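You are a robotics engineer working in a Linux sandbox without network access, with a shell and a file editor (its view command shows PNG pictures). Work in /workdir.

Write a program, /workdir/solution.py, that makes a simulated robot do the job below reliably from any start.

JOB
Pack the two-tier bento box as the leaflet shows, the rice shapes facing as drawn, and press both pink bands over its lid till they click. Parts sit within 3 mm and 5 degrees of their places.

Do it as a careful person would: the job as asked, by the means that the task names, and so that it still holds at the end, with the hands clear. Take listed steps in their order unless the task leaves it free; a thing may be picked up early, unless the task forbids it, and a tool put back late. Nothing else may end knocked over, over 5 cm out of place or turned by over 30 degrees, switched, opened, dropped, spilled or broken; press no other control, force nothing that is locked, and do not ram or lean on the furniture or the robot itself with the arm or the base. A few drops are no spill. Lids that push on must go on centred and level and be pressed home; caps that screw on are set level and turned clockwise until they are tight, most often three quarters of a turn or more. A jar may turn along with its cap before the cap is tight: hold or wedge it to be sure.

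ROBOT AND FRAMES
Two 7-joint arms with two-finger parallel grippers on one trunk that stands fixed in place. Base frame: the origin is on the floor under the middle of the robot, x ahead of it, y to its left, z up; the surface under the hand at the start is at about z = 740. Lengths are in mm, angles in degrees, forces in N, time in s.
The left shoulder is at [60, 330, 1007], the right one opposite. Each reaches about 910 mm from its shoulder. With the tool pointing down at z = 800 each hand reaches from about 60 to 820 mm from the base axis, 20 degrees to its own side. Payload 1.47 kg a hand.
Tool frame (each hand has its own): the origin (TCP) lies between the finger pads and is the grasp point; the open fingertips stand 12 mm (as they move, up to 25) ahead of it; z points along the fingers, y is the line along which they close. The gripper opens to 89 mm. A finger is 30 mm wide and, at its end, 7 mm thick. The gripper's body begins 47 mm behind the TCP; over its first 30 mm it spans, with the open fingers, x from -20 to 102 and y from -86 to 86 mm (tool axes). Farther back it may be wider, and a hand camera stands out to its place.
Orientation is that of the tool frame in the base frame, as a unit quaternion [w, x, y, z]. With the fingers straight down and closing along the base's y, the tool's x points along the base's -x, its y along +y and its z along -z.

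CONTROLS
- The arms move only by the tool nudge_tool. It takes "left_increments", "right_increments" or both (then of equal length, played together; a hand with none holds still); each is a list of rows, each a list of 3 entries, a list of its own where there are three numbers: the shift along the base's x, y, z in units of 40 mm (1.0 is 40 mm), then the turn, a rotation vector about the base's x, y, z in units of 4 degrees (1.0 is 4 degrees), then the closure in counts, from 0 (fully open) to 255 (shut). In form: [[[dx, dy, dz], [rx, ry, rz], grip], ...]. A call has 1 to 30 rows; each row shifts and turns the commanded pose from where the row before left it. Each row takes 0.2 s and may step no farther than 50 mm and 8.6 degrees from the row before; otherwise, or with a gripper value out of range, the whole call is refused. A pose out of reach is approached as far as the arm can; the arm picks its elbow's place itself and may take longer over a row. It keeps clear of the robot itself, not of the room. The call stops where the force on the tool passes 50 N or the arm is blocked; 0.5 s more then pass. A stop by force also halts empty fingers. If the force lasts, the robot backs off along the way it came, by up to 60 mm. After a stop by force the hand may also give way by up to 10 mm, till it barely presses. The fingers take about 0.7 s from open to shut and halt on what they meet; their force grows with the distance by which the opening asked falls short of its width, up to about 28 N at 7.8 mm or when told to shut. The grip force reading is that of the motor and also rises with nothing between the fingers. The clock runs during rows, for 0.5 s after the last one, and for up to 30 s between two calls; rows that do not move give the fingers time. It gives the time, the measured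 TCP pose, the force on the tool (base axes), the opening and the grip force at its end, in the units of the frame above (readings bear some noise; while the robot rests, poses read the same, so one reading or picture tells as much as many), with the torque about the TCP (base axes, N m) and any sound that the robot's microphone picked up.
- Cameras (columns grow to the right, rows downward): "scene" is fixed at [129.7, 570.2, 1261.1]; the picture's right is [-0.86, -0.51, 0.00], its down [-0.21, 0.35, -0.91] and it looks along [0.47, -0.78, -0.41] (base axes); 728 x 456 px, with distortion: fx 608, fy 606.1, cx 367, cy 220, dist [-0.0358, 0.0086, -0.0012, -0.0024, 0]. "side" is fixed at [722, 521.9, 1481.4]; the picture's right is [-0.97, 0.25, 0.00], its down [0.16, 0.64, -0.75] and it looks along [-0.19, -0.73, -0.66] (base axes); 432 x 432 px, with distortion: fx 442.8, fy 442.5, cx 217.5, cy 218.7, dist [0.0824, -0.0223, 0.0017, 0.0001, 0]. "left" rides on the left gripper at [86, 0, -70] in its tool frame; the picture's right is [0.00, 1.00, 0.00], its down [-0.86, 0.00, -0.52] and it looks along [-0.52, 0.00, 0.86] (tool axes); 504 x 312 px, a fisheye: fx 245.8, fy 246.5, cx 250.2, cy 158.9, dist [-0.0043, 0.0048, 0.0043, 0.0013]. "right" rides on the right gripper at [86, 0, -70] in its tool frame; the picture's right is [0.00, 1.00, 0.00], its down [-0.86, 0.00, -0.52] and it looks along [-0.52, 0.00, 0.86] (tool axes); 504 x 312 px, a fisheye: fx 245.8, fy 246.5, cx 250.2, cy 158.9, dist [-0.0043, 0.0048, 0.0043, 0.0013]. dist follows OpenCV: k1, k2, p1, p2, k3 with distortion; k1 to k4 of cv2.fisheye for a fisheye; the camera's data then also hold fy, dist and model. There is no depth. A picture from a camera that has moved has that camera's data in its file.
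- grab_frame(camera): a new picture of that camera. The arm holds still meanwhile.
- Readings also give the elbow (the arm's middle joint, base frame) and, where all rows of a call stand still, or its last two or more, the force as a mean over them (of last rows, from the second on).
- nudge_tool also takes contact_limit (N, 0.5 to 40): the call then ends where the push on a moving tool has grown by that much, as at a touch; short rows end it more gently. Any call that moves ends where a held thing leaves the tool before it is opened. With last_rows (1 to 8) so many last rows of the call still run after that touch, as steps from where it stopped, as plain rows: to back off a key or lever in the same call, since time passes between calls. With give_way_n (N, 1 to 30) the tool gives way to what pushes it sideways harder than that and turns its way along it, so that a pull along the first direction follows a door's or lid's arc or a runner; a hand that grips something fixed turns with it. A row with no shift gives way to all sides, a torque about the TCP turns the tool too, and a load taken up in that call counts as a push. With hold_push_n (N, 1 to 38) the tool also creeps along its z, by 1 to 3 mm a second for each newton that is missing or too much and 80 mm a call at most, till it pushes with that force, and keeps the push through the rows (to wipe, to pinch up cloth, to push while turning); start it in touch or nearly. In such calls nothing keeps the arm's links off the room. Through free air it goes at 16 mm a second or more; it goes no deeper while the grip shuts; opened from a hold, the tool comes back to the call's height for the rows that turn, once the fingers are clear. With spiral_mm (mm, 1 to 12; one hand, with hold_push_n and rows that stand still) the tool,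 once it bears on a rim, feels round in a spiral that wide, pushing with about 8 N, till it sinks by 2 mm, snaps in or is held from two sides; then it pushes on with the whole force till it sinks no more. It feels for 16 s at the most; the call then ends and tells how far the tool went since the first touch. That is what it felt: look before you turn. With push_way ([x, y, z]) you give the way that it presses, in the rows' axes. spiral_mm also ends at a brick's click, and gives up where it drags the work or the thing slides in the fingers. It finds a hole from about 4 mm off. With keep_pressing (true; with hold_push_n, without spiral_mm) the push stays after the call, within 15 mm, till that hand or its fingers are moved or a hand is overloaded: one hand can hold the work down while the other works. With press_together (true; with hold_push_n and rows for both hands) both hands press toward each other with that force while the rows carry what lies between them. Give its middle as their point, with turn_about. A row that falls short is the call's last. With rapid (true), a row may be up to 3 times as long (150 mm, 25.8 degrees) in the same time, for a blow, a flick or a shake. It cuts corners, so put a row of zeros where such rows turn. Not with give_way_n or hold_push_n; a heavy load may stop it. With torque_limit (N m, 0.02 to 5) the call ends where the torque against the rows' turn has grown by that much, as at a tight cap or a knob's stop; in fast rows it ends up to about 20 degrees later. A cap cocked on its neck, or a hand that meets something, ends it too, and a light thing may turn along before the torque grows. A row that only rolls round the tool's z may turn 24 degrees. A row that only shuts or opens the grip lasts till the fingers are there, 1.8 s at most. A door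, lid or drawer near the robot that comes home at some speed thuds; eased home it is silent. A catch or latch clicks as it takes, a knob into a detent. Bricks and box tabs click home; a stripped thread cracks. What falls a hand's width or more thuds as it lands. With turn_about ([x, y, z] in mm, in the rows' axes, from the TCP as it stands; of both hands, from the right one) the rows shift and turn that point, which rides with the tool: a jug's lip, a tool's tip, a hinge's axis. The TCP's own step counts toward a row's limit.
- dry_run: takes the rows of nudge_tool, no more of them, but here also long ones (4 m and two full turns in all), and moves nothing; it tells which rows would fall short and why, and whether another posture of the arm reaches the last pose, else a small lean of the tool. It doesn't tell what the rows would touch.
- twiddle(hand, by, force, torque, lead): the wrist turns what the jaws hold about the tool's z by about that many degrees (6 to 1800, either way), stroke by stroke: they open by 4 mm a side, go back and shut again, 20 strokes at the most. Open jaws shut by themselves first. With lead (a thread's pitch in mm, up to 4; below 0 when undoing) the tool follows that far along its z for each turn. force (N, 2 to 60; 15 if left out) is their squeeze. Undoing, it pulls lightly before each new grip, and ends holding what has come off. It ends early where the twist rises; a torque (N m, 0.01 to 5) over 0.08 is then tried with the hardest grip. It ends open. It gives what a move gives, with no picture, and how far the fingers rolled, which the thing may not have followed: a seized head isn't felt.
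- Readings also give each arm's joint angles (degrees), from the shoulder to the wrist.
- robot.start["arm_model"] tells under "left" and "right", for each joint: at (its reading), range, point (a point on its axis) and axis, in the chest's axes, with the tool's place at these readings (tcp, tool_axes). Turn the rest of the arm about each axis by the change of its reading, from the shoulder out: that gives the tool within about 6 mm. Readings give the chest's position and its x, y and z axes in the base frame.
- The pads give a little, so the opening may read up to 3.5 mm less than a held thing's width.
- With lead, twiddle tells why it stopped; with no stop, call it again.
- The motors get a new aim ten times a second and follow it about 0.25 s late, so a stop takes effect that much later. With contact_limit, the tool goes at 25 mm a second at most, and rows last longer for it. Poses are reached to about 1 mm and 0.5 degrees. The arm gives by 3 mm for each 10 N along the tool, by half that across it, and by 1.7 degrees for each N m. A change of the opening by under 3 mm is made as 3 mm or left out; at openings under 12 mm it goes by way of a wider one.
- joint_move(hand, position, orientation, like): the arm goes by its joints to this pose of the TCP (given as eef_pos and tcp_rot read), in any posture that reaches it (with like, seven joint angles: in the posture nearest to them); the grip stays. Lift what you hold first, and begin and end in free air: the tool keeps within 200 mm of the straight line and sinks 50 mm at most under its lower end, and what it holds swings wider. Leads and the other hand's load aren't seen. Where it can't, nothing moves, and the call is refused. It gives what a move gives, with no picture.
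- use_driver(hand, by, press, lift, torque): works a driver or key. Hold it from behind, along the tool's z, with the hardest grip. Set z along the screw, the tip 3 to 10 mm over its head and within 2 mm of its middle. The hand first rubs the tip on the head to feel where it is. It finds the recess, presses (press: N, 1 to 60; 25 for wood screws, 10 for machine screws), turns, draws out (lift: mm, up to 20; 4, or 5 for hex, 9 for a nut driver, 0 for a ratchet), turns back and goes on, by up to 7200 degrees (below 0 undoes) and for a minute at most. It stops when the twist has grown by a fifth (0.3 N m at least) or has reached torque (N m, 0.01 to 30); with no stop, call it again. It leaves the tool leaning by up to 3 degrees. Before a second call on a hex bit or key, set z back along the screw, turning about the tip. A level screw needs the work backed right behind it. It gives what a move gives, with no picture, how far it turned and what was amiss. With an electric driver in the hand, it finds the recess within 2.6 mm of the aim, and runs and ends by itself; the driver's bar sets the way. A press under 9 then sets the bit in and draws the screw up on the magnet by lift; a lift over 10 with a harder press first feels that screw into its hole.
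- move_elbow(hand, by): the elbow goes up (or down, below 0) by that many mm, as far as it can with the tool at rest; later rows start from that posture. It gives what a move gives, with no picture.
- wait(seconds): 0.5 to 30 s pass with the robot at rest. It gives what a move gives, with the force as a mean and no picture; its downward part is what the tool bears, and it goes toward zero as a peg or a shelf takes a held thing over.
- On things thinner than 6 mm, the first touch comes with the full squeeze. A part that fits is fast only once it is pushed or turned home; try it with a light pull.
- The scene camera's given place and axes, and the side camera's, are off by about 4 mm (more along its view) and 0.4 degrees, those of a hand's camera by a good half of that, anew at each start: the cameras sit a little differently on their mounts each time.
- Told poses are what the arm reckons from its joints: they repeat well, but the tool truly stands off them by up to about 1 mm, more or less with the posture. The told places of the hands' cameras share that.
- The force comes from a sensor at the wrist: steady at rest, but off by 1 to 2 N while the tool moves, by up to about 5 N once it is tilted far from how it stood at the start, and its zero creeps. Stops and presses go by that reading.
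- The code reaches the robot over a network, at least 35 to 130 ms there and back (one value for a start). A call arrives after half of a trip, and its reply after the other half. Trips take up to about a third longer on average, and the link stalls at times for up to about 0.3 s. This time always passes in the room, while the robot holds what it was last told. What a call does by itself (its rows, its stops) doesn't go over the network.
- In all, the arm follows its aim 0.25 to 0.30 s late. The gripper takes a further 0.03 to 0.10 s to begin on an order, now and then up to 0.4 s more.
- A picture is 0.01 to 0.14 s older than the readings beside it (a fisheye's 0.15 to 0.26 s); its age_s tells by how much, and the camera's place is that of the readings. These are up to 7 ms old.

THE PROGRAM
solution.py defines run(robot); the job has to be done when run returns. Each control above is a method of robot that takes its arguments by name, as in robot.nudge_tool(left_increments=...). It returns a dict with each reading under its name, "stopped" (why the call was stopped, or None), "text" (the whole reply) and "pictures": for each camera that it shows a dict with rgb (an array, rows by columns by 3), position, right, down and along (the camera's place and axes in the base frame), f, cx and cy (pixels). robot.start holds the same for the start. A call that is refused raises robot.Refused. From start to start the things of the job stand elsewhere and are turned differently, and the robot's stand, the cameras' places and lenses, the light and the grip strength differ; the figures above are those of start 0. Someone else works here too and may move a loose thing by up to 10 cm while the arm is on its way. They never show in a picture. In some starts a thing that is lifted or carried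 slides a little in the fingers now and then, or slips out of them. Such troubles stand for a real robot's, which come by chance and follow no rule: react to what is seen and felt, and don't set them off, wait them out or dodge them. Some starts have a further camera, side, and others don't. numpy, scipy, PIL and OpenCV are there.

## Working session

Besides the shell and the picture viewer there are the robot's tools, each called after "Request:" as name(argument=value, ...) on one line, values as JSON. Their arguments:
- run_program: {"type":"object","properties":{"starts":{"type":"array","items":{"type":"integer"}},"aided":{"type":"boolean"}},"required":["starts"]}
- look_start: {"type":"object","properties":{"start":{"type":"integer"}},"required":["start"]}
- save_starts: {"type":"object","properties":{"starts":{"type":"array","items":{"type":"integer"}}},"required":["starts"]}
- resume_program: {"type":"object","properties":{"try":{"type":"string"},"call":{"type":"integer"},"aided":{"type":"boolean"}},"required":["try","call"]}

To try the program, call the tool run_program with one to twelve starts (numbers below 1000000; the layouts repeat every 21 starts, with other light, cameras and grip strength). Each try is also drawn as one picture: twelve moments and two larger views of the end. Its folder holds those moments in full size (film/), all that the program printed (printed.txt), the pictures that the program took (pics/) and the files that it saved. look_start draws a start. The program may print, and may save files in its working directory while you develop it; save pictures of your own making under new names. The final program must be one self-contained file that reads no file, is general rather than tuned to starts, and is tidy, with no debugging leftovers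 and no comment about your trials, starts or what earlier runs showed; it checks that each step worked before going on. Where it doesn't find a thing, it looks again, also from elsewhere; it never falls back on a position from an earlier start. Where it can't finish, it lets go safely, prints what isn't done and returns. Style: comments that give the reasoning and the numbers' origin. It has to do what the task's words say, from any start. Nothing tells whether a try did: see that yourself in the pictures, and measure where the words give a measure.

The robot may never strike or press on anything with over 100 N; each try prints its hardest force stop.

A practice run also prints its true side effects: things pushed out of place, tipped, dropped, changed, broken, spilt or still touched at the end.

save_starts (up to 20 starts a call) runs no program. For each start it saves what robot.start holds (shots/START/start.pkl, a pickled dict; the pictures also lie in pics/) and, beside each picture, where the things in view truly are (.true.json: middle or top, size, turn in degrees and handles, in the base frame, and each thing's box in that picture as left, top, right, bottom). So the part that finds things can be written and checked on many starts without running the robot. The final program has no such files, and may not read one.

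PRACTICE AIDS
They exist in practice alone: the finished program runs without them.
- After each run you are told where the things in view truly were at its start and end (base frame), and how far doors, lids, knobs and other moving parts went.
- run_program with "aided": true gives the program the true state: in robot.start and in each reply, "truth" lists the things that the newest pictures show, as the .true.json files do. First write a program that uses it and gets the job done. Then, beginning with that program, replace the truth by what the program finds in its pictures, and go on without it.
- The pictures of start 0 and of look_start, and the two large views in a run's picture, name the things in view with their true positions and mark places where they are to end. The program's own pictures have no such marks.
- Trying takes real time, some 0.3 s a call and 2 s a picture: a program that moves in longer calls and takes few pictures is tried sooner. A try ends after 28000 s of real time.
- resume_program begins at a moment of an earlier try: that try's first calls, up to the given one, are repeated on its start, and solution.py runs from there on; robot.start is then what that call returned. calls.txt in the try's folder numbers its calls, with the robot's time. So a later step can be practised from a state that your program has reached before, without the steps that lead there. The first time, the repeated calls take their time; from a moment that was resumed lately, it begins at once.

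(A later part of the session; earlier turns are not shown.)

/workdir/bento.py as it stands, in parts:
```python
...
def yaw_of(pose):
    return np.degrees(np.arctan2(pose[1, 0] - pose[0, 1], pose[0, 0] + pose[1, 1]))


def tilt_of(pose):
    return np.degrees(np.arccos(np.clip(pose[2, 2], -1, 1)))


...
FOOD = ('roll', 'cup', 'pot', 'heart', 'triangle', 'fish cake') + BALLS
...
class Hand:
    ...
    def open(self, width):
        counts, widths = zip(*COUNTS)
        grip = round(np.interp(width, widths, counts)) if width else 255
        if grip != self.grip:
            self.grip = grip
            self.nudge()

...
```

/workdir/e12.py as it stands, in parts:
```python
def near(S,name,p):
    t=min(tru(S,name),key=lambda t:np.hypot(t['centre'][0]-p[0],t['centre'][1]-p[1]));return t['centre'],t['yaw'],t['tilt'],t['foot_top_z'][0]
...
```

```bash
cd /workdir && cat src/d_world.py src/e_arm.py
```

```text
# ------------------------------------------------------------------------------ finding things

CELL = 2.0
# In this order, so that what is large and plain is known before what could be mistaken for it.
KIT = (['tray'], ['box', 'tier'], ['lid'], ['band'] * 2, ['divider'] * 4, ['roll'] * 2, ['pot'], ['heart'] * 2,
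       ['triangle', 'fish cake'], ['cup'] * 2, ['tomato'], ['meatball'])


def cells(x_range, y_range):
    return np.stack(np.meshgrid(np.arange(*x_range, CELL), np.arange(*y_range, CELL), indexing='ij'), -1)


def section(grid, heights, pictures, image_of, known=()):
    """The mean of what the pictures show at a layer of points, and its weight. Inside a part all
    pictures agree on its colour. Pixels that show known things are left out."""
    points = np.dstack([grid, np.broadcast_to(heights, grid.shape[:2])]).astype(np.float32)
    total = weight = np.zeros(grid.shape[:2])
    for picture in pictures:
        mask = picture.clear.copy()
        for thing in known:
            floor = thing.kind in ('box', 'tier', 'tray')
            for piece in thing.shape.solids[floor:5]:
                picture.paint(mask, carry(thing.pose, piece), 0, 2)
        pixels = picture.pixels(points)
        steep = sample(mask, pixels) * unit(points - picture.eye)[..., 2] ** 2
        total, weight = total + steep * sample(image_of(picture), pixels), weight + steep
    return total / (weight + 1e-6), ramp(weight, 0, 1)


def stencils(shape, yaw):
    """A shape's section from above, and a ring round it."""
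    size = int(shape.radius / CELL) + 8
    inside = np.zeros((2 * size + 1, 2 * size + 1), np.uint8)
    for colour, piece in shape.looks:
        if colour == shape.looks[0][0] and piece[:, 2].max() >= shape.section:
            corners = (carry(turn(z=yaw), piece)[:, 1::-1] / CELL + size) * 16
            cv2.fillConvexPoly(inside, cv2.convexHull(np.round(corners).astype(np.int32)), 1, shift=4)
    away = ndimage.distance_transform_edt(1 - inside) * CELL
    return inside.astype(np.float32), ((away > 4) & (away < 13)).astype(np.float32)


def spots(shape, grid, share, weight, count):
    """The best places and turns for a shape in a section: (contrast, x, y, yaw)."""
    yaws = np.arange(0, shape.repeat or 1, min(30, 400 / shape.radius))
    both, contrasts = np.dstack([share * weight, weight]).astype(np.float32), []
    for yaw in yaws:
        inside, ring = (cv2.filter2D(both, -1, s / s.sum(), borderType=cv2.BORDER_CONSTANT)
                        for s in stencils(shape, yaw))
        contrasts.append(inside[..., 0] / (.7 * inside[..., 1] + .3) - ring[..., 0] / (ring[..., 1] + .05))
    contrast = np.max(contrasts, 0)
    i, j = np.nonzero((contrast >= ndimage.maximum_filter(contrast, 11)) & (contrast > .04))
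    return [(contrast[i[k], j[k]], *grid[i[k], j[k]], yaws[np.argmax([c[i[k], j[k]] for c in contrasts])])
            for k in np.argsort(-contrast[i, j])[:count]]


def step_in(profile, width):
    """The index at which a profile rises most."""
    return np.argmax(np.convolve(np.pad(profile, width, 'edge'), np.repeat([1, -1], width), 'valid'))


def warmth(picture):
    """Wood is much redder than it is blue, wall and paper are not."""
    return ramp(np.log((picture.rgb[..., 0] + 8) / (picture.rgb[..., 2] + 8)), .05, .35).astype(np.float32)


def nearest(pictures, point, count):
    pictures = [picture for picture in pictures if picture.shows(point)]
    return sorted(pictures, key=lambda picture: np.linalg.norm(picture.eye - point))[:count]


class World:
    def __init__(self):
        # Until the table has been surveyed, the hands keep well over it and well off the wall.
        self.wall, self.floor = -460.0, TABLE + 140
        self.things = [Thing('leaflets', shift(850, -600, TABLE))]

    def of(self, *kinds):
        return [thing for thing in self.things if thing.kind in kinds]

    def ground(self, xy, without=None):
        """The height of what a thing would stand on there."""
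        xy = np.asarray(xy, float)[..., :2]
        height = np.full(xy.shape[:-1], TABLE)
        for thing in self.of('tray', 'box', 'tier'):
            if thing is not without:
                floor = thing.shape.bounds[0, 1]
                inside = (np.abs((xy - thing.pose[:2, 3]) @ thing.pose[:2, :2]) < floor[:2]).all(-1)
                height = np.where(inside, np.maximum(height, thing.pose[2, 3] + floor[2]), height)
        return height

    def room_gap(self, points):
        """How far points stay from the table, the wall and its window sill, the leaflets' plane
        and the robot's trunk."""
        x, y, z = np.moveaxis(points, -1, 0)
        sill = np.maximum.reduce([x - 520, y - self.wall - 45, np.abs(z - 1015) - 20])
        front, right = self.things[0].pose[:2, 3]
        leaflets = np.maximum.reduce([.866 * (front - x) + .5 * (z - TABLE), right - y, z - 1005])
        trunk = np.hypot(np.maximum(x - 20, 0), np.maximum(np.abs(y) - 150, 0)) - 90
        return np.minimum.reduce([z - self.floor, y - self.wall, sill, leaflets, np.where(z < 1150, trunk, np.inf)])

    def gap(self, pose, boxes, ignore, limit):
        """How far boxes at a pose stay from the room and the things, up to a limit."""
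        corners = carry(pose, box_corners(boxes))
        gap = min(limit, self.room_gap(corners).min())
        low, high = corners.min(1) - limit, corners.max(1) + limit
        for thing in self.things:
            points, first, last = thing.skin
            near = ((low < last) & (high > first)).all(1)
            if thing not in ignore and near.any():
                points = points[((points > low[near].min(0)) & (points < high[near].max(0))).all(1)]
                points = carry(inverse(pose), points)[:, None]
                outside = np.maximum(boxes[near, 0] - points, points - boxes[near, 1])
                gaps = np.linalg.norm(np.maximum(outside, 0), axis=2) + np.minimum(outside.max(2), 0)
                gap = gaps.min(initial=gap)
        return gap

    def find_wall(self, pictures):
        """The wall on the right is where the wood ends."""
        grid = cells((330, 800), (-720, -380))
        wood, weight = section(grid, TABLE, pictures, warmth)
        wood = (wood * weight).sum(0) / (weight.sum(0) + 1)
        self.wall = grid[0, step_in(np.maximum.accumulate(wood), 6), 1] - CELL / 2

    def find_leaflets(self, pictures):
        grid = cells((800, 980), (self.wall + 20, self.wall + 560))
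        paper, _ = section(grid, TABLE + 3, pictures, lambda picture: np.log(picture.rgb[..., 2] + 8))
        front = step_in(np.median(paper[:, 100:], 1), 3)
        right = step_in(np.median(paper[front:front + 5], 0), 20)
        self.things[0].pose = shift(*grid[front, right] - CELL, TABLE)

    def set_down(self, thing, pose):
        """The pose raised or lowered until the thing rests on the ground; by the tray's edge
        that may be either of two heights."""
        low = carry(pose, thing.shape.corners)[:, 2].min()
        around = carry(pose, thing.shape.middle)[:2] + [(0, 0), (6, 0), (-6, 0), (0, 6), (0, -6)]
        return [shift(z=height - low) @ pose for height in np.unique(self.ground(around, thing))]

    def refine(self, thing, start, pictures, anchor=None, reaches=(6, 4, 2.5, 2, 2)):
        """Fits a thing from a start. Food may lean on an edge, so it is tried with a free tilt
        too, but a small tilt is put down to the fit."""
        if thing.kind not in FOOD or thing.kind in BALLS or tilt_of(start) > 50:
            return fit(thing, start, pictures, self.things, STANDING, reaches, anchor)
        free = fit(thing, start, pictures, self.things, FREE, reaches, anchor)
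        upright = shift(*carry(free.pose, thing.shape.middle)) @ turn(z=yaw_of(free.pose))
        standing = max((fit(thing, pose, pictures, self.things, STANDING, reaches[1:], anchor)
                        for pose in self.set_down(thing, upright @ shift(*-thing.shape.middle))),
                       key=lambda result: result.merit)
        return free if 8 < tilt_of(free.pose) < 45 and free.merit > 1.05 * standing.merit else standing

    def explain(self, thing, pictures, x, y, yaw):
        """The best fit for a thing at a spot, standing or fallen over."""
        shape = thing.shape
        standing = [turn(z=yaw + more) for more in range(0, shape.repeat * (thing.kind in FOOD) or 1, 40)]
        lying = [turn(z=way) @ side for way in range(0, 360, 30) for side in shape.sides]
        pictures = nearest(pictures, np.array([x, y, TABLE + shape.section]), 8)

        def best(turns, count):
            rough = [fit(thing, start, pictures[:3], self.things, ROUGH, (9, 6, 3, 2)) for t in turns
                     for start in self.set_down(thing, shift(x, y) @ t @ shift(*-shape.middle))]
            return sorted(rough, key=lambda result: -result.merit)[:count]

        return max((self.refine(thing, start, pictures) for rough in best(standing, 3) + best(lying, 1)
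                    for start in self.set_down(thing, rough.pose)),
                   key=lambda result: result.merit * (1 if tilt_of(result.pose) < 50 else .9))

    def search(self, kinds, pictures, area):
        """Things of these kinds that are not known yet, in an area (x and y ranges). Kinds that
        share a colour are searched for together, and the best sharing out of the spots wins."""
        grid, options = cells(*area), {}
        for kind in dict.fromkeys(kinds):
            shape, options[kind] = SHAPES[kind], [None]
            heights = shape.section + (self.ground(grid) if kind in FOOD else TABLE)
            share, weight = section(grid, heights, pictures, lambda p: p.share(shape.looks[0][0]), self.things)
            places = spots(shape, grid, share, weight, len(kinds) + 3)
            for contrast, x, y, yaw in places:
                if contrast > .45 * places[0][0]:
                    thing = Thing(kind, shift(x, y, TABLE))
                    best = self.explain(thing, pictures, x, y, yaw)
                    thing.pose, thing.score = best.pose, best.merit
                    thing.contrast = contrast
                    options[kind] += [thing] * int(thing.score > .04)
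        self.debug = options
        choices = ([thing for thing in choice if thing] for choice in itertools.product(*map(options.get, kinds)))
        return max((choice for choice in choices
                    if all(np.linalg.norm(a.middle - b.middle) > 22 for a, b in itertools.combinations(choice, 2))),
                   key=lambda choice: sum(thing.score for thing in choice))


# ----------------------------------------------------------------------------------------- arms
# Links and joint ranges as robot.start['arm_model'] gives them. The left arm counts every other
# joint the other way round. The ranges keep 10 degrees in hand for corrections.

SHOULDER = {'left': np.array([60., 330, 1007]), 'right': np.array([60., -330, 1007])}
SENSE = {'left': np.array([-1., 1, -1, 1, -1, 1, -1]), 'right': np.ones(7)}
UPPER_ARM, FOREARM, WRIST = np.array([52.5, 0, 293]), np.array([-77.5, 0, 342.5]), np.array([-76, 0, 246.8])
LOWEST = np.array([-165, -106, -165, 7, -165, -85, -165])
HIGHEST = np.array([165, 108, 165, 171, 165, 168, 165])
HALF_TURN = np.diag([-1., -1, 1])
LINK_RADIUS = 80


def round_z(angles):
    c, s, o = np.cos(angles), np.sin(angles), np.zeros_like(angles)
    return np.stack([c, -s, o, s, c, o, o, o, o + 1], -1).reshape(-1, 3, 3)


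def round_y(angles):
    c, s, o = np.cos(angles), np.sin(angles), np.zeros_like(angles)
    return np.stack([c, o, s, o, o + 1, o, -s, o, c], -1).reshape(-1, 3, 3)


def forward(side, joints):
    """For rows of joint angles: the tool's poses, and the centres of balls that cover the arm."""
    q = np.radians(np.atleast_2d(joints) * SENSE[side]).T
    upper = round_z(q[0]) @ round_y(q[1]) @ round_z(q[2])
    fore = upper @ round_y(q[3])
    flange = fore @ round_z(q[4]) @ round_y(q[5])
    elbow = SHOULDER[side] + upper @ UPPER_ARM
    wrist = elbow + fore @ FOREARM
    tools = np.tile(np.eye(4), (len(wrist), 1, 1))
    tools[:, :3, :3], tools[:, :3, 3] = flange @ round_z(q[6]) @ HALF_TURN, wrist + flange @ WRIST
    return tools, np.stack([elbow + (wrist - elbow) * k for k in np.linspace(0, 1, 6)], 1)


def postures(side, tool):
    """Joint angles that reach a pose, and how awkward each set is. With the last joint chosen,
    the wrist's place is known and the other six follow in closed form."""
    q7 = np.radians(np.tile(np.arange(-165, 165.1, 1.5), 2))
    flange = tool[:3, :3] @ HALF_TURN @ round_z(-q7)
    reach = tool[:3, 3] - flange @ WRIST - SHOULDER[side]
    a, b = np.linalg.norm(UPPER_ARM), np.linalg.norm(FOREARM)
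    bend = ((reach ** 2).sum(1) - a * a - b * b) / (2 * a * b)
    q4 = np.arctan2(*UPPER_ARM[::2]) - np.arctan2(*FOREARM[::2]) + np.arccos(np.clip(bend, -1, 1))
    in_fore, in_flange = round_y(-q4) @ UPPER_ARM + FOREARM, np.einsum('nji,nj->ni', flange, reach)
    pitch = in_fore[:, 2] / np.hypot(in_flange[:, 0], in_flange[:, 2])
    q6 = np.arctan2(-in_flange[:, 0], in_flange[:, 2])
    q6 += np.repeat([1, -1], len(q7) // 2) * np.arccos(np.clip(pitch, -1, 1))
    rolled = flange @ round_y(-q6)
    across = np.einsum('nji,nj->ni', rolled, reach) * np.sign(in_fore[:, :1])
    q5 = np.arctan2(-across[:, 1], across[:, 0])
    upper = rolled @ round_z(-q5) @ round_y(-q4)
    ahead = np.where((upper[:, :2, 2] * reach[:, :2]).sum(1) >= 0, 1, -1)
    q1, q3 = np.arctan2(*(ahead * upper[:, 1::-1, 2].T)), np.arctan2(ahead * upper[:, 2, 1], -ahead * upper[:, 2, 0])
    joints = np.degrees([q1, ahead * np.arccos(np.clip(upper[:, 2, 2], -1, 1)), q3, q4, q5, q6, q7]).T
    joints[:, 5] = wrap(joints[:, 5] - 45) + 45
    spare = np.minimum(joints - LOWEST, HIGHEST - joints).min(1)
    # Left to itself the arm carries its elbow high over the line from shoulder to wrist. A
    # nearly straight arm is soft and slow to follow.
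    elbow = upper @ UPPER_ARM
    aside = np.abs((elbow * unit(np.cross(reach, UP))).sum(1))
    awkward = (aside + .5 * (298 - elbow[:, 2]) + 4 * np.maximum(20 - spare, 0) + 1500 * np.maximum(bend - .8, 0))
    good = (np.abs(bend) < .97) & (np.abs(pitch) < 1.0005) & (spare >= 0) & (elbow[:, 2] > 60)
    return joints[good] * SENSE[side], awkward[good] / 100


# Counts of the gripper and the openings that they give.
COUNTS = ((252, 0), (230, 7.9), (200, 18.7), (170, 30), (150, 36.7), (130, 43.9), (100, 54), (50, 72), (0, 88.8))
OPEN = 88.8
# Free travel keeps this far from everything.
MARGIN = 14.0


class Hand:
    def __init__(self, side, robot, world):
        self.side, self.robot, self.world = side, robot, world
        self.other = None
        self.read(robot.start)
        # The pose and the grip that the arm was last told.
        self.aim, self.grip = self.tool, 0
        self.mount, self.white = MOUNT, np.ones(3)
        # The thing in the jaws, and its pose in the tool frame.
        self.load = self.held = None

    def read(self, reply):
        w, *xyz = reply[f'{self.side}_tcp_rot']
        self.tool = shift(*reply[f'{self.side}_eef_pos'])
        self.tool[:3, :3] = Rotation.from_quat([*xyz, w]).as_matrix()
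        self.joints = np.array(reply[f'{self.side}_joint angles'], float)
        self.opening, self.squeeze = reply[f'{self.side}_grip_width'], reply[f'{self.side}_grasp_force']
        self.force = np.array(reply[f'{self.side}_wrist_force'], float)

    def call(self, control, **arguments):
        try:
            reply = getattr(self.robot, control)(**arguments)
        except self.robot.Refused as refusal:
            raise Setback(f'{control} was refused: {refusal}') from refusal
        self.read(reply)
        self.other.read(reply)
        if self.load:
            self.load.pose = self.tool @ self.held
        return reply

    def nudge(self, way=np.zeros(3), spin=np.zeros(3), rows=1, **options):
        row = [(way / 40).tolist(), (spin / 4).tolist(), self.grip]
        return self.call('nudge_tool', **{f'{self.side}_increments': [row] * rows}, **options)

    def open(self, width):
        counts, widths = zip(*COUNTS)
        grip = round(np.interp(width, widths, counts)) if width else 255
        if grip != self.grip:
            self.grip = grip
            self.nudge()

    def move(self, goal, step=25.0, **options):
        """Goes straight to a pose in rows of so many mm. Returns why it stopped short, if it did.
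        Rows add up on the pose last told, so that is what they are reckoned from."""
        start, way, spin = self.aim, (goal - self.aim)[:3, 3], rotation_between(self.aim, goal)
        rows = int(max(np.linalg.norm(way) / step, np.linalg.norm(spin) / 5)) + 1
        self.aim = goal
        for done in range(0, rows, 30):
            stopped = self.nudge(way / rows, spin / rows, min(30, rows - done), **options)['stopped']
            if stopped:
                part = (self.tool - start)[:3, 3] @ way / max(way @ way, 1e-9)
                self.aim = about(start[:3, 3], turn(*spin * np.clip(part, 0, 1))) @ start
                self.aim = shift(*way * part) @ self.aim if 'commanded pose' in stopped else self.tool
                return stopped
        return None

    def go(self, goal, step=25.0, **options):
        """A straight move that has to arrive."""
        stopped = self.move(goal, step, **options)
        if stopped or distance(self.tool, goal) > 6:
            raise Setback(f'the {self.side} hand did not get there ({stopped})')

    def frame(self):
        """A picture is up to 0.26 s older than its readings, so the arm rests first."""
        self.call('wait', seconds=.5)
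        frame = self.robot.grab_frame(camera=self.side)['pictures'][self.side]
        return dict(frame, tool=self.tool, opening=self.opening)

    def look(self):
        return Picture(self.frame(), self.mount, self.white)

    def arm_gap(self, links):
        """How far the arm's links stay from the room and the other arm, for each row of balls."""
        other = forward(self.other.side, self.other.joints)[1][0]
        other = np.vstack([other, carry(self.other.tool, np.array([(0, 0, -170), (30, 0, -90), (0, 0, -30)]))])
        apart = np.linalg.norm(links[:, :, None] - other, axis=3).min(2) - LINK_RADIUS
        return np.minimum(self.world.room_gap(links), apart).min(1) - LINK_RADIUS

    def gap(self, tool, opening=None, ignore=None, limit=MARGIN):
        """How far the hand, with what it holds, stays from everything at a pose."""
        boxes = hand_boxes(round(self.opening if opening is None else opening, 1))
        gap = self.world.gap(tool, boxes, (ignore, self.load), limit)
        if self.load and ignore is not self.load:
            gap = min(gap, self.world.gap(tool @ self.held, self.load.shape.bounds, (self.load,), limit))
        return gap

    def posture(self, tool, like=None):
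        """The best joint angles for a pose and their cost, or None."""
        joints, cost = postures(self.side, tool)
        if len(joints):
            cost = cost + np.abs(joints - (self.joints if like is None else like)).max(1) / 300
            best = np.argsort(cost)[:25]
            best = best[self.arm_gap(forward(self.side, joints[best])[1]) > 5]
            if len(best):
                return joints[best[0]], cost[best[0]]
        return None

    def way_is_clear(self, start, end, slack):
        """Checks a straight way between two postures. slack: (place, gap) pairs of the journey's
        ends, which may lie closer to things than the margin."""
        rough = forward(self.side, np.linspace(start, end, 9))[0]
        swept = np.abs(np.diff(rough[:, :3] @ (110, 80, 0, 1), axis=0)).sum() + np.abs(end - start).max()
        tools, links = forward(self.side, np.linspace(start, end, int(swept / 16) + 3))
        hands = tools[:, :3, 3, None] + tools[:, :3, :3] @ np.array([(0, 0, -170), (30, 0, -90), (0, 0, -30)]).T
        if self.arm_gap(links)[1:].min() < 0 or self.other.hand_gap(hands.transpose(0, 2, 1)) < 0:
            return False
        for tool in tools:
            need = min([MARGIN] + [gap - 1.5 + .2 * np.linalg.norm(tool[:3, 3] - place) for place, gap in slack])
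            if self.gap(tool) < need - .01:
                return False
        return True

    def hand_gap(self, centres):
        """How far balls round the other hand stay from this arm and hand."""
        own = np.vstack([forward(self.side, self.joints)[1][0],
                         carry(self.tool, np.array([(0, 0, -170), (30, 0, -90), (0, 0, -30)]))])
        return np.linalg.norm(centres[..., None, :] - own, axis=-1).min() - 2 * LINK_RADIUS - 20

    def route(self, goal):
        """Postures that lead to a pose. joint_move heeds no obstacle, so each leg is checked
        here; legs are only checked once they are part of the shortest way that is left."""
        last = self.posture(goal)
        if last is None:
            raise Setback(f'the {self.side} arm does not reach')
        nodes = [self.joints, last[0]]
        for tool, like in ((self.tool, self.joints), (goal, last[0])):
            level = turn(z=yaw_of(tool @ DOWN)) @ DOWN
            vias = [shift(z=60) @ tool, shift(-30, 30, 150) @ tool, shift(*tool[:2, 3] * .85, 1000) @ level,
                    shift(420, SHOULDER[self.side][1] * .6, 1030) @ level]
            nodes += [found[0] for found in (self.posture(via, like) for via in vias) if found]
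        nodes = np.array(nodes)
        slack = [(tool[:3, 3], self.gap(tool)) for tool in (self.tool, goal)]
        cost = (np.abs(nodes[:, None] - nodes) * (1, 1, 1, 1, .6, .6, .4)).max(2) + 15
        clear = set()
        while True:
            before = dijkstra(cost, indices=0, return_predecessors=True)[1]
            if before[1] < 0:
                raise Setback(f'the {self.side} arm has no free way')
            path = [1]
            while path[0]:
                path.insert(0, before[path[0]])
            for leg in zip(path, path[1:]):
                if leg not in clear and not self.way_is_clear(*nodes[list(leg)], slack):
                    cost[leg] = np.inf
                    break
                clear.add(leg)
            else:
                return nodes[path]

    def travel(self, goal):
        """Goes to a pose by the joints, in pieces so short that the arm can take no other way."""
        path = self.route(goal)
        for start, end in zip(path, path[1:]):
            pieces = int((np.abs(end - start) / (45, 45, 45, 45, 60, 60, 150)).max()) + 1
            for joints in np.linspace(start, end, pieces + 1)[1:]:
                self.aim = goal if np.array_equal(joints, path[-1]) else forward(self.side, joints)[0][0]
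                x, y, z, w = Rotation.from_matrix(self.aim[:3, :3]).as_quat().tolist()
                try:
                    stopped = self.call('joint_move', hand=self.side, position=self.aim[:3, 3].tolist(),
                                        orientation=[w, x, y, z], like=joints.tolist())['stopped']
                    if stopped:
                        raise Setback(f'the {self.side} arm stopped on its way ({stopped})')
                except Setback:
                    self.aim = self.tool
                    raise
```

```bash
cd /workdir && cat off.py det.py tr.py mm.py build.sh && cat xlib.py | head -150 && cat e6.py
```

```text
import glob,json,time,sys,pickle
import numpy as np,cv2
from cam import loadpic
from tr import truth
from mont import mont
from bento import *
KIND={'bento box':'box','bento lid':'lid','cherry tomato':'tomato','green divider':'divider','heart onigiri':'heart','meatball':'meatball','omelette roll':'roll','orange food cup':'cup','triangle onigiri':'triangle','upper bento tier':'tier','fish cake':'fish cake'}
def kind_of(n):
    if n in KIND: return KIND[n]
    if 'band' in n: return 'band'
    if 'pot' in n or 'sauce' in n: return 'pot'
    if 'fish' in n: return 'fish cake'
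def rawdir(s): return [p for p in glob.glob(f'runs/0[01][019]_start{s}') if p[5:8] in('009','010','011')][-1]
def addtool(f,h,w=88.8):
    told=shift(*f['position']);told[:3,:3]=Rotation.from_matrix(np.array([f[k] for k in('right','down','along')]).T).as_matrix()
    M=MOUNT.copy();M[:3,3]=(85.3,.7,-69.3) if h=='left' else (86,-.3,-70)
    f['tool']=told@inverse(M);f['opening']=w;return f
def frames(d,h): return [addtool(loadpic(f),h) for f in sorted(glob.glob(d+f'/pics/*{h}.png'))]
def survey(s,skip0=False):
    d=rawdir(s);P=[]
    for h in('left','right'):
        F=frames(d,h);m=find_mount(F);w=find_white(F)
        for f in F[skip0:]:
            p=Picture(f,m,w);p.hand=h;P.append(p)
    return P
def tthings(s):
    out=[]
    for t in truth(s):
        k=kind_of(t['name'])
        if k is None: continue
        sh=SHAPES[k];th=Thing(k,shift(*t['centre'])@turn(z=t['yaw'])@shift(0,0,-sh.height/2));th.t=t
        if t['tilt']==0: th.pose[2,3]=t['foot_top_z'][0]
        out.append(th)
    return out
def draw(p,things,k=1,others=None,all_=False):
    im=cv2.resize(np.clip(p.rgb,0,255).astype(np.uint8)[:,:,::-1].copy(),None,fx=k,fy=k,interpolation=cv2.INTER_CUBIC)
    for t in things:
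        for c,pts,n in visible_outline(t,t.pose,p,[o for o in (others if others is not None else things) if o is not t]):
            for u in (p.pixels(pts)+.5)*k-.5: cv2.circle(im,tuple(np.round(u).astype(int)),0 if k<3 else 1,(255,255,0),-1)
    return im
def crop(p,t,k=4,r=28,others=()):
    c=p.pixels(t.middle);M=np.array([[k,0,-(c[0]-r)*k],[0,k,-(c[1]-r)*k]])
    im=cv2.warpAffine(np.clip(p.rgb,0,255).astype(np.uint8)[:,:,::-1].copy(),M,(2*r*k,2*r*k),flags=cv2.INTER_CUBIC)
    im=(255*(im/255.)**.75).astype(np.uint8)
    for _,pts,n in visible_outline(t,t.pose,p,[o for o in others if o is not t]):
        for u in p.pixels(pts)@M[:,:2].T+M[:,2]: cv2.circle(im,tuple(np.round(u).astype(int)),1,(255,255,0),-1)
    return im
from off import *
def detect(s,verbose=True):
    P=survey(s);T=tthings(s);W=World();t0=time.time()
    W.find_wall(P);W.find_leaflets(P);out=[f'== {s} wall {W.wall} leaf {W.things[0].pose[:2,3]}']
    for kinds in KIT:
        F=W.search(kinds,P,((240,990),(W.wall,330)));W.things+=F;o=''
        for f in F:
            kind=f.kind;tt=[t for t in T if t.kind==kind]
            d=min(tt,key=lambda t:np.linalg.norm(t.middle-f.middle)) if tt else None
            e=np.linalg.norm((d.middle-f.middle)[:2]) if d else -1
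            bad=d and (e>7.5 or (kind not in BALLS and abs(d.t['tilt']-tilt_of(f.pose))>15) or (f.shape.repeat and abs(wrap(yaw_of(f.pose)-d.t['yaw'],f.shape.repeat))>8))
            if bad or tilt_of(f.pose)>40: o+=f"{'!!' if bad else ''}{kind}[{f.score:.2f} t{tilt_of(f.pose):.0f}"+(f"/{d.t['tilt']} e{e:.0f} @{f.middle[:2].round()} y{yaw_of(f.pose):.0f}/{d.t['yaw']}" if bad else '')+']'
        rest=[t for v in W.debug.values() for t in v if t and all(np.linalg.norm(t.middle-f.middle)>22 for f in F)]
        if rest and F:
            t=max(rest,key=lambda t:t.score);m=min(f.score for f in F)
            if t.score>.6*m: o+=f'{t.kind}({t.score:.2f}/{m:.2f} @{t.middle[:2].round()})'
        if F and min(f.score for f in F)<.1: o+=f'{kinds[0]} low {min(f.score for f in F):.2f}'
        if o or len(F)<len(kinds): out.append(o+('MISSING '+kinds[0] if len(F)<len(kinds) else ''))
    print(' '.join(out),f'{time.time()-t0:.0f}s',flush=True)
    return P,W
if __name__=='__main__':
    from multiprocessing import Pool
    def f(s):
        P,W=detect(s);return [(t.kind,t.pose) for t in W.things],W.wall
    S=[int(a) for a in sys.argv[1:]] or range(21)
    with Pool(2) as p: R=p.map(f,S,1)
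    if len(S)==21: pickle.dump(R,open('worlds.pkl','wb'))
import json,glob,sys
def truth(s):
    T={}
    for f in glob.glob(f'shots/{s}/pics/*.true.json'):
        d=json.load(open(f))
        for t in d['things']:
            T[(t['name'],tuple(t['centre']))]=t
    return sorted(T.values(),key=lambda t:t['name'])
if __name__=='__main__':
  for s in sys.argv[1:]:
    print('--',s)
    for t in truth(s): print('  ',t['name'],t['centre'],t['size'],t['yaw'],t['tilt'],t['foot_top_z'],{k:v for k,v in t.items() if k not in('name','centre','size','yaw','tilt','foot_top_z','box')})
import sys,glob,cv2
from mont import mont
# mm.py rundir from to cols scale
d=glob.glob(f'runs/{sys.argv[1]}*')[0];fs=[f for f in sorted(glob.glob(d+'/pics/*.png')) if '/000_' not in f]
a,b,c=[int(v) for v in sys.argv[2:5]];k=float(sys.argv[5]) if len(sys.argv)>5 else 1
ims=[]
for f in fs[a:b]:
    i=cv2.resize(cv2.imread(f),None,fx=k,fy=k,interpolation=cv2.INTER_CUBIC if k>=1 else cv2.INTER_AREA);cv2.putText(i,f.split('/')[-1][:5],(2,14),0,.5,(0,255,255),1);ims.append(i)
print(len(fs));mont(ims,c,'v/a.png')
cat src/[a-y]_*.py > bento.py
import numpy as np, time, pickle
from scipy.spatial.transform import Rotation as Rot
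DOWN=np.array([[-1.,0,0],[0,1,0],[0,0,-1]])
def q2R(q): return Rot.from_quat([q[1],q[2],q[3],q[0]]).as_matrix()
def R2q(R):
    q=Rot.from_matrix(R).as_quat(); return [float(q[3]),float(q[0]),float(q[1]),float(q[2])]
def Rz(a): return Rot.from_euler('z',a,degrees=True).as_matrix()
def Ry(a): return Rot.from_euler('y',a,degrees=True).as_matrix()
def Rx(a): return Rot.from_euler('x',a,degrees=True).as_matrix()
class Arm:
    def __init__(s,S,h): s.S=S;s.h=h;s.grip=0
    @property
    def p(s): return np.array(s.S['r'][s.h+'_eef_pos'],float)
    @property
    def R(s): return q2R(s.S['r'][s.h+'_tcp_rot'])
    @property
    def F(s): return np.array(s.S['r'][s.h+'_wrist_force'],float)
    @property
    def w(s): return s.S['r'][s.h+'_grip_width']
    def rows(s,p,R,step=40,rstep=8,grip=None):
        d=np.asarray(p,float)-s.p; rv=Rot.from_matrix(R@s.R.T).as_rotvec(degrees=True)
        n=int(max(1,np.ceil(np.linalg.norm(d)/step),np.ceil(np.linalg.norm(rv)/rstep)))
        return [[list(map(float,d/n/40)),list(map(float,rv/n/4)),int(s.grip)] for _ in range(n)]
    def play(s,rows,**kw):
        for i in range(0,len(rows),30):
            t=time.time()
            r=s.S['robot'].nudge_tool(**{s.h+'_increments':rows[i:i+30]},**kw); s.S['r']=r
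            print(f"{s.h} t={r['time_s']} p={s.p} rv={np.round(Rot.from_matrix(s.R@DOWN.T).as_rotvec(degrees=True),1)} F={s.F} w={s.w} gf={r[s.h+'_grasp_force']} stop={r['stopped']} q={r[s.h+'_joint angles']} real={time.time()-t:.1f}")
            if r['stopped']: print(r['text'][:600]);break
        return r
    def go(s,p,R=None,step=40,grip=None,rstep=8,**kw):
        if grip is not None: s.grip=grip
        return s.play(s.rows(p,s.R if R is None else R,step,rstep),**kw)
    def setgrip(s,g,n=1):
        s.grip=g; return s.play([[[0,0,0],[0,0,0],int(g)]]*n)
    def look(s,cam=None):
        t=time.time()
        r=s.S['robot'].grab_frame(camera=cam or s.h); print('look',cam or s.h,f'real={time.time()-t:.1f}'); s.S['last']=r
        return r['pictures'][cam or s.h]
def setup(robot):
    S={'robot':robot,'r':robot.start}
    return S,Arm(S,'left'),Arm(S,'right')
def viewpose(t,d,yaw=0,tilt=0,off=8):
    Rt=Rz(yaw)@Ry(-tilt)@DOWN
    a=np.radians(31-off); dirc=-np.sin(a)*Rt[:,0]+np.cos(a)*Rt[:,2]
    c=np.asarray(t,float)-dirc*d
    return c-86*Rt[:,0]+70*Rt[:,2],Rt
def jm(A,p,R,like=None):
    kw={} if like is None else {'like':like}
    try:
        r=A.S['robot'].joint_move(hand=A.h,position=[float(v) for v in p],orientation=R2q(R),**kw); A.S['r']=r
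        print('jm',A.h,r['time_s'],A.p,r[A.h+'_joint angles'],r['stopped'])
    except Exception as e: print('jm refused',e)

SH={'left':np.array([60.,330,1007]),'right':np.array([60.,-330,1007])}
UPPER=np.array([52.5,0,293.]);FORE=np.array([-77.5,0,342.5]);HAND=np.array([-76.,0,246.8])
FLIP=np.diag([-1.,-1,1])
def rzs(a):
    c,s=np.cos(a),np.sin(a);o=np.zeros_like(c);return np.stack([c,-s,o,s,c,o,o,o,o+1],-1).reshape(np.shape(a)+(3,3))
def rys(a):
    c,s=np.cos(a),np.sin(a);o=np.zeros_like(c);return np.stack([c,o,s,o,o+1,o,-s,o,c],-1).reshape(np.shape(a)+(3,3))
def sgn(h): return np.array([-1,1,-1,1,-1,1,-1.]) if h=='left' else np.ones(7)
def fk(h,q):
    q=np.radians(np.asarray(q,float)*sgn(h))
    R3=rzs(q[0])@rys(q[1])@rzs(q[2]);e=SH[h]+R3@UPPER
    R4=R3@rys(q[3]);w=e+R4@FORE;R6=R4@rzs(q[4])@rys(q[5])
    return w+R6@HAND,R6@rzs(q[6])@FLIP,e,w
def ik(h,p,R,near=None):
    q7=np.radians(np.tile(np.arange(-165,165.1,1.5),2));br=np.repeat([1,-1],len(q7)//2)
    R6=R@FLIP@rzs(-q7);D=p-R6@HAND-SH[h];d2=(D*D).sum(1)
    a,b=np.linalg.norm(UPPER),np.linalg.norm(FORE)
    c=(d2-a*a-b*b)/(2*a*b);ok=np.abs(c)<1
    q4=np.arctan2(52.5,293)+np.arctan2(77.5,342.5)+np.arccos(np.clip(c,-1,1))
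    D4=rys(-q4)@UPPER+FORE;D6=np.einsum('nji,nj->ni',R6,D)
    m=np.hypot(D6[:,0],D6[:,2]);k=D4[:,2]/m;ok&=np.abs(k)<=1.0005
    q6=np.arctan2(-D6[:,0],D6[:,2])+br*np.arccos(np.clip(k,-1,1));q6=(q6+np.pi*.6)%(2*np.pi)-np.pi*.6
    R5=R6@rys(-q6);D5=np.einsum('nji,nj->ni',R5,D)
    q5=np.arctan2(-D5[:,1]*np.sign(D4[:,0]),D5[:,0]*np.sign(D4[:,0]))
    R3=R5@rzs(-q5)@rys(-q4);s=np.where(R3[:,2,0]*0+np.einsum('ni,ni->n',R3[:,:2,2],D[:,:2])>=0,1,-1)
    q2=s*np.arccos(np.clip(R3[:,2,2],-1,1));q1=np.arctan2(s*R3[:,1,2],s*R3[:,0,2]);q3=np.arctan2(s*R3[:,2,1],-s*R3[:,2,0])
    Q=np.degrees(np.stack([q1,q2,q3,q4,q5,q6,q7],1));E=SH[h]+R3@UPPER
    ok&=(np.abs(Q[:,[0,2,4]])<165).all(1)&(np.abs(Q[:,1])<110)&(Q[:,3]<170)&(Q[:,5]>-85)&(Q[:,5]<165)
    if not ok.any(): return None
    n=np.cross(D,[0,0,1.]);n/=np.linalg.norm(n,axis=1)[:,None]
    side=np.einsum('ni,ni->n',E-SH[h],n)
    cost=np.abs(side)+(1300-E[:,2])*.5+np.maximum(np.abs(Q[:,6])-145,0)*4+(E[:,1]<-450)*1e3
    cost[~ok]=1e9;i=np.argmin(cost)
    return Q[i]*sgn(h)
def jgo(A,p,R):
    q=ik(A.h,np.asarray(p,float),R)
    if q is None: print('NO IK',p); return False
    print('ik',np.round(q,1)); jm(A,p,R,[float(v) for v in q]); return True
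class H:
    def __init__(s,S,h): s.S=S;s.h=h;s.g=0;s.rb=S['robot'];s.p=s.mp;s.R=s.mR
    mp=property(lambda s:np.array(s.S['r'][s.h+'_eef_pos'],float))
    mR=property(lambda s:q2R(s.S['r'][s.h+'_tcp_rot']))
    F=property(lambda s:np.array(s.S['r'][s.h+'_wrist_force'],float))
    w=property(lambda s:s.S['r'][s.h+'_grip_width'])
    def say(s,t=''):
        r=s.S['r'];print(t,s.h[0],f"t={r['time_s']} p={s.mp.tolist()} F={s.F.tolist()} T={r[s.h+'_wrist_torque']} w={s.w} gf={r[s.h+'_grasp_force']}",r['stopped'] or '',[l for l in r['text'].split('\n') if 'sound' in l.lower() or 'click' in l.lower() or 'thud' in l.lower()] or '')
    def jump(s,p,R):
        q=ik(s.h,np.array(p,float),R)
        if q is None: print('no ik',p);return False
        try: s.S['r']=s.rb.joint_move(hand=s.h,position=[float(v) for v in p],orientation=R2q(R),like=[float(v) for v in q])
        except s.rb.Refused as e: print('refused',p,e);return False
        s.p=np.array(p,float);s.R=R;return True
    def go(s,p,R=None,step=40,still=0,**kw):
        R=s.R if R is None else R
        d=np.asarray(p,float)-s.p; rv=Rot.from_matrix(R@s.R.T).as_rotvec(degrees=True)
        n=int(max(1,np.ceil(np.linalg.norm(d)/step),np.ceil(np.linalg.norm(rv)/8)))
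        rows=[[list(map(float,d/n/40)),list(map(float,rv/n/4)),int(s.g)] for _ in range(n)]+[[[0,0,0],[0,0,0],int(s.g)]]*still
        p0=s.p;s.p=np.array(p,float);s.R=R
        for i in range(0,len(rows),30):
            s.S['r']=r=s.rb.nudge_tool(**{s.h+'_increments':rows[i:i+30]},**kw)
            if r['stopped']:
                u=d/max(np.linalg.norm(d),1e-9);s.p=p0+u*((s.mp-p0)@u);break
        return r['stopped']
    def by(s,d,**kw): return s.go(s.p+d,**kw)
    def grip(s,g,n=1):
        s.g=g;s.S['r']=s.rb.nudge_tool(**{s.h+'_increments':[[[0,0,0],[0,0,0],int(g)]]*n})
    def width(s,w,n=1): s.grip(int(round(np.interp(-w,[-88.8,-72,-54,-43.9,-36.7,-30,-18.7,-7.9,0],[0,50,100,130,150,170,200,230,252]))),n)
    def wait(s,t=.5): s.S['r']=s.rb.wait(seconds=t)
    def look(s,cam=None):
        s.wait();r=s.rb.grab_frame(camera=cam or s.h);s.S['truth']=r.get('truth');return r['pictures'][cam or s.h]
def hands(robot):
    S={'robot':robot,'r':robot.start,'truth':robot.start.get('truth')}
    return S,H(S,'left'),H(S,'right')
def tru(S,name): return sorted([t for t in S['truth'] if name in t['name']],key=lambda t:t['centre'][1])
def show(S,name): print('  ',[(t['centre'],t['yaw'],t['tilt'],t['foot_top_z']) for t in tru(S,name)])
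def run(robot):
    S,L,Rr=setup(robot)
    def J(A,p,yaw,tilt=0,look=True):
        R=Rz(yaw)@Ry(-tilt)@DOWN;q=ik(A.h,np.array(p,float),R)
        if q is None: print('no ik',p);return
        try: S['r']=robot.joint_move(hand=A.h,position=[float(v) for v in p],orientation=R2q(R),like=[float(v) for v in q])
        except robot.Refused as e: print('ref',p,e);return
        if S['r']['stopped']: print(p,S['r']['stopped'])
        if look: robot.wait(seconds=.5);robot.grab_frame(camera=A.h)
    S['r']=robot.nudge_tool(right_increments=Rr.rows([400,-300,1040],Rr.R))
    J(Rr,[320,-300,1000],270,look=False)
    J(L,[430,60,990],90)
    J(L,[690,190,970],90)
    J(L,[690,170,970],270)
    J(L,[430,120,990],270)
    J(L,[320,380,1000],270,look=False)
    J(Rr,[430,-340,990],270)
    J(Rr,[430,-130,990],270)
    J(Rr,[640,-90,970],270)
    J(Rr,[720,-280,960],270)
    J(Rr,[600,-380,960],270)
    J(Rr,[720,-340,960],25,8)
    J(Rr,[690,-140,970],40,5)
    J(Rr,[540,-250,990],90)
    J(Rr,[400,-300,990],30)
```

View /workdir/start0/pics/000_side.png

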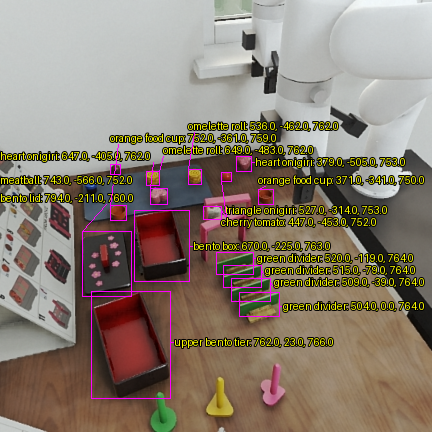

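```bash
cd /workdir && python tr.py 0 | cut -c1-150 && python - <<'E'
import pickle,numpy as np
from bento import *
R=pickle.load(open('worlds.pkl','rb'))
for k,p in R[0][0]: print(k,p[:3,3].round(),round(yaw_of(p)),round(tilt_of(p)))
print(R[0][1])
E
```

```text
-- 0
   bento box [670.0, -225.0, 763.0] [174.0, 108.0, 45.0] -90.0 0 [740.0, 785.0] {}
   bento lid [794.0, -211.0, 760.0] [174.0, 96.0, 39.0] -90.0 0 [740.0, 779.0] {}
   cherry tomato [447.0, -453.0, 752.0] [27.0, 27.0, 24.0] -81.0 0 [740.0, 764.0] {}
   green divider [504.0, 0.0, 764.0] [4.0, 87.0, 33.0] -82.0 0 [748.0, 781.0] {}
   green divider [509.0, -39.0, 764.0] [4.0, 87.0, 33.0] -82.0 0 [748.0, 781.0] {}
   green divider [515.0, -79.0, 764.0] [4.0, 87.0, 33.0] -82.0 0 [748.0, 781.0] {}
   green divider [520.0, -119.0, 764.0] [4.0, 87.0, 33.0] -82.0 0 [748.0, 781.0] {}
   heart onigiri [647.0, -405.0, 762.0] [45.0, 41.0, 26.0] 13.0 0 [749.0, 776.0] {}
   heart onigiri [379.0, -505.0, 753.0] [45.0, 41.0, 26.0] -75.0 0 [740.0, 767.0] {}
   meatball [743.0, -566.0, 752.0] [27.0, 27.0, 25.0] -60.0 0 [740.0, 765.0] {}
   omelette roll [649.0, -483.0, 762.0] [36.0, 36.0, 26.0] -76.0 0 [749.0, 775.0] {}
   omelette roll [536.0, -462.0, 762.0] [36.0, 36.0, 26.0] -120.0 0 [749.0, 775.0] {}
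   orange food cup [371.0, -341.0, 750.0] [39.0, 39.0, 20.0] 97.0 0 [740.0, 760.0] {}
   orange food cup [752.0, -361.0, 759.0] [39.0, 39.0, 20.0] -114.0 0 [749.0, 769.0] {}
   triangle onigiri [527.0, -314.0, 753.0] [45.0, 41.0, 26.0] -70.0 0 [740.0, 766.0] {}
   upper bento tier [762.0, 23.0, 766.0] [174.0, 96.0, 51.0] 99.0 0 [740.0, 791.0] {}
leaflets [ 860. -437.  740.] 0 0
tray [ 668. -451.  740.] 0 0
box [ 670. -227.  740.] 90 0
tier [761.  21. 740.] 100 0
lid [ 796. -211.  740.] 91 0
band [ 501. -252.  740.] 87 0
band [ 527. -187.  740.] 107 0
divider [ 520. -121.  740.] 98 0
divider [514. -81. 740.] 98 0
divider [508. -42. 740.] 98 0
divider [502.  -1. 740.] 98 0
roll [ 537. -463.  749.] 5 0
roll [ 650. -484.  749.] 1 0
pot [ 814. -480.  749.] 6 0
heart [ 379. -508.  740.] -75 0
heart [ 647. -406.  749.] 13 0
triangle [ 523. -318.  740.] 170 0
fish cake [ 901. -482.  740.] 16 0
cup [ 371. -344.  740.] -2 0
cup [ 752. -361.  749.] 1 0
tomato [ 447. -455.  740.] -7 0
meatball [ 744. -565.  740.] 5 0
-583.0
```

```bash
cd /workdir && python - <<'E'
import pickle,numpy as np
from bento import *
R=pickle.load(open('worlds.pkl','rb'))
for s in range(21):
    d=pickle.load(open(f'shots/{s}/start.pkl','rb'))
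    W=R[s][0];g=lambda k:[p[:2,3].round().astype(int).tolist() for kk,p in W if kk==k]
    food=np.array([p[:2,3] for k,p in W if k in FOOD]);near=food[food[:,0]<450]
    print(s,np.round(d['left_eef_pos']).astype(int),np.round(d['right_eef_pos']).astype(int),R[s][1],'box',g('box'),'tier',g('tier'),'bands',g('band'),'div',g('divider')[0],'nearfood maxy',near[:,1].max().round() if len(near) else '')
E
ls -la --time-style=full-iso runs | sed -n '10,40p' | awk '{print $7,$9}' | cut -c1-8,19- | tr '\n' ' '; tail -5 runs/011_start10/calls.txt | cut -c1-200
```

```text
0 [ 462  -16 1055] [ 350 -472 1014] -583.0 box [[670, -227]] tier [[761, 21]] bands [[501, -252], [527, -187]] div [520, -121] nearfood maxy -344.0
1 [ 458   66 1019] [ 422 -382 1062] -483.0 box [[672, -107]] tier [[716, 96]] bands [[500, -67], [528, -172]] div [513, 38] nearfood maxy -241.0
2 [ 463    1 1011] [ 395 -522 1095] -583.0 box [[670, -219]] tier [[766, 21]] bands [[509, -297], [500, -202]] div [634, -81] nearfood maxy -381.0
3 [455  85 995] [ 460 -347  990] -483.0 box [[676, -137]] tier [[780, 109]] bands [[521, -51], [504, -138]] div [640, 138] nearfood maxy -328.0
4 [ 462   16 1028] [ 410 -288 1031] -483.0 box [[672, -126]] tier [[734, 114]] bands [[529, -90], [516, -150]] div [568, 171] nearfood maxy -205.0
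5 [ 460   51 1001] [ 341 -313 1016] -483.0 box [[676, -132]] tier [[717, 110]] bands [[490, -107], [517, -176]] div [545, 124] nearfood maxy -280.0
6 [444 133 986] [ 411 -280 1095] -483.0 box [[668, -129]] tier [[771, 101]] bands [[532, -98], [521, -195]] div [581, 148] nearfood maxy -221.0
7 [ 388   51 1084] [ 452 -375 1045] -483.0 box [[674, -123]] tier [[799, 116]] bands [[533, -34], [505, -93]] div [534, 73] nearfood maxy 
8 [ 459   63 1001] [ 391 -363 1069] -483.0 box [[670, -125]] tier [[459, 60]] bands [[524, -90], [541, -159]] div [639, 11] nearfood maxy -191.0
9 [ 389   45 1089] [ 434 -327 1033] -481.0 box [[670, -126]] tier [[511, 62]] bands [[496, -146], [520, -84]] div [748, 168] nearfood maxy -131.0
10 [ 463   12 1010] [ 422 -368 1041] -483.0 box [[666, -147]] tier [[738, 129]] bands [[537, -63], [488, -149]] div [579, 111] nearfood maxy -181.0
11 [460 -51 987] [ 398 -375 1068] -531.0 box [[671, -174]] tier [[676, 82]] bands [[520, -207], [518, -154]] div [484, -31] nearfood maxy -320.0
12 [457  78 995] [ 468 -360 1011] -483.0 box [[464, 36]] tier [[788, 164]] bands [[544, -76], [534, -179]] div [621, 146] nearfood maxy 
13 [ 462   24 1042] [ 371 -277 1070] -481.0 box [[669, -126]] tier [[740, 123]] bands [[533, -82], [507, -139]] div [550, 127] nearfood maxy -198.0
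14 [462 -34 990] [ 357 -432 1094] -581.0 box [[674, -228]] tier [[765, 6]] bands [[542, -263], [517, -205]] div [606, -31] nearfood maxy -327.0
15 [ 461   39 1006] [ 404 -310 1053] -531.0 box [[674, -157]] tier [[476, 41]] bands [[539, -128], [514, -232]] div [652, 144] nearfood maxy -135.0
16 [ 390   46 1094] [ 443 -412 1095] -481.0 box [[673, -120]] tier [[748, 95]] bands [[519, -56], [497, -159]] div [582, 36] nearfood maxy -193.0
17 [ 389   42 1094] [ 428 -319 1028] -483.0 box [[670, -129]] tier [[770, 128]] bands [[542, -52], [498, -148]] div [583, 148] nearfood maxy -220.0
18 [ 462   -6 1053] [ 412 -404 1094] -481.0 box [[668, -125]] tier [[737, 130]] bands [[527, -95], [538, -159]] div [575, 123] nearfood maxy -183.0
19 [ 476  122 1034] [ 408 -345 1068] -481.0 box [[670, -125]] tier [[767, 93]] bands [[514, -92], [520, -152]] div [630, 127] nearfood maxy -17.0
20 [457  72 995] [ 418 -316 1056] -481.0 box [[670, -125]] tier [[747, 120]] bands [[542, -104], [539, -160]] div [595, 148] nearfood maxy -389.0
02:06:37 009_start0 02:06:37 009_start2 02:10:29 010_start1 02:10:21 010_start10 02:10:09 010_start11 02:10:18 010_start12 02:10:28 010_start3 02:10:08 010_start4 02:10:11 010_start5 02:10:19 010_start6 02:10:26 010_start7 02:10:09 010_start8 02:10:18 010_start9 02:11:27 011_start13 02:11:29 011_start14 02:11:17 011_start15 02:11:30 011_start16 02:11:17 011_start17 02:11:19 011_start18 02:11:29 011_start19 02:11:18 011_start20 02:54:18 012_start12 02:59:04 013_start12 03:05:53 014_start12 03:12:39 015_start12 03:19:44 016_start12 03:23:27 017_start12 03:28:06 018_start12 03:37:26 019_start12 03:42:01 020_start12 03:44:48 021_start12 tail: cannot open 'runs/011_start10/calls.txt' for reading: No such file or directory
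```

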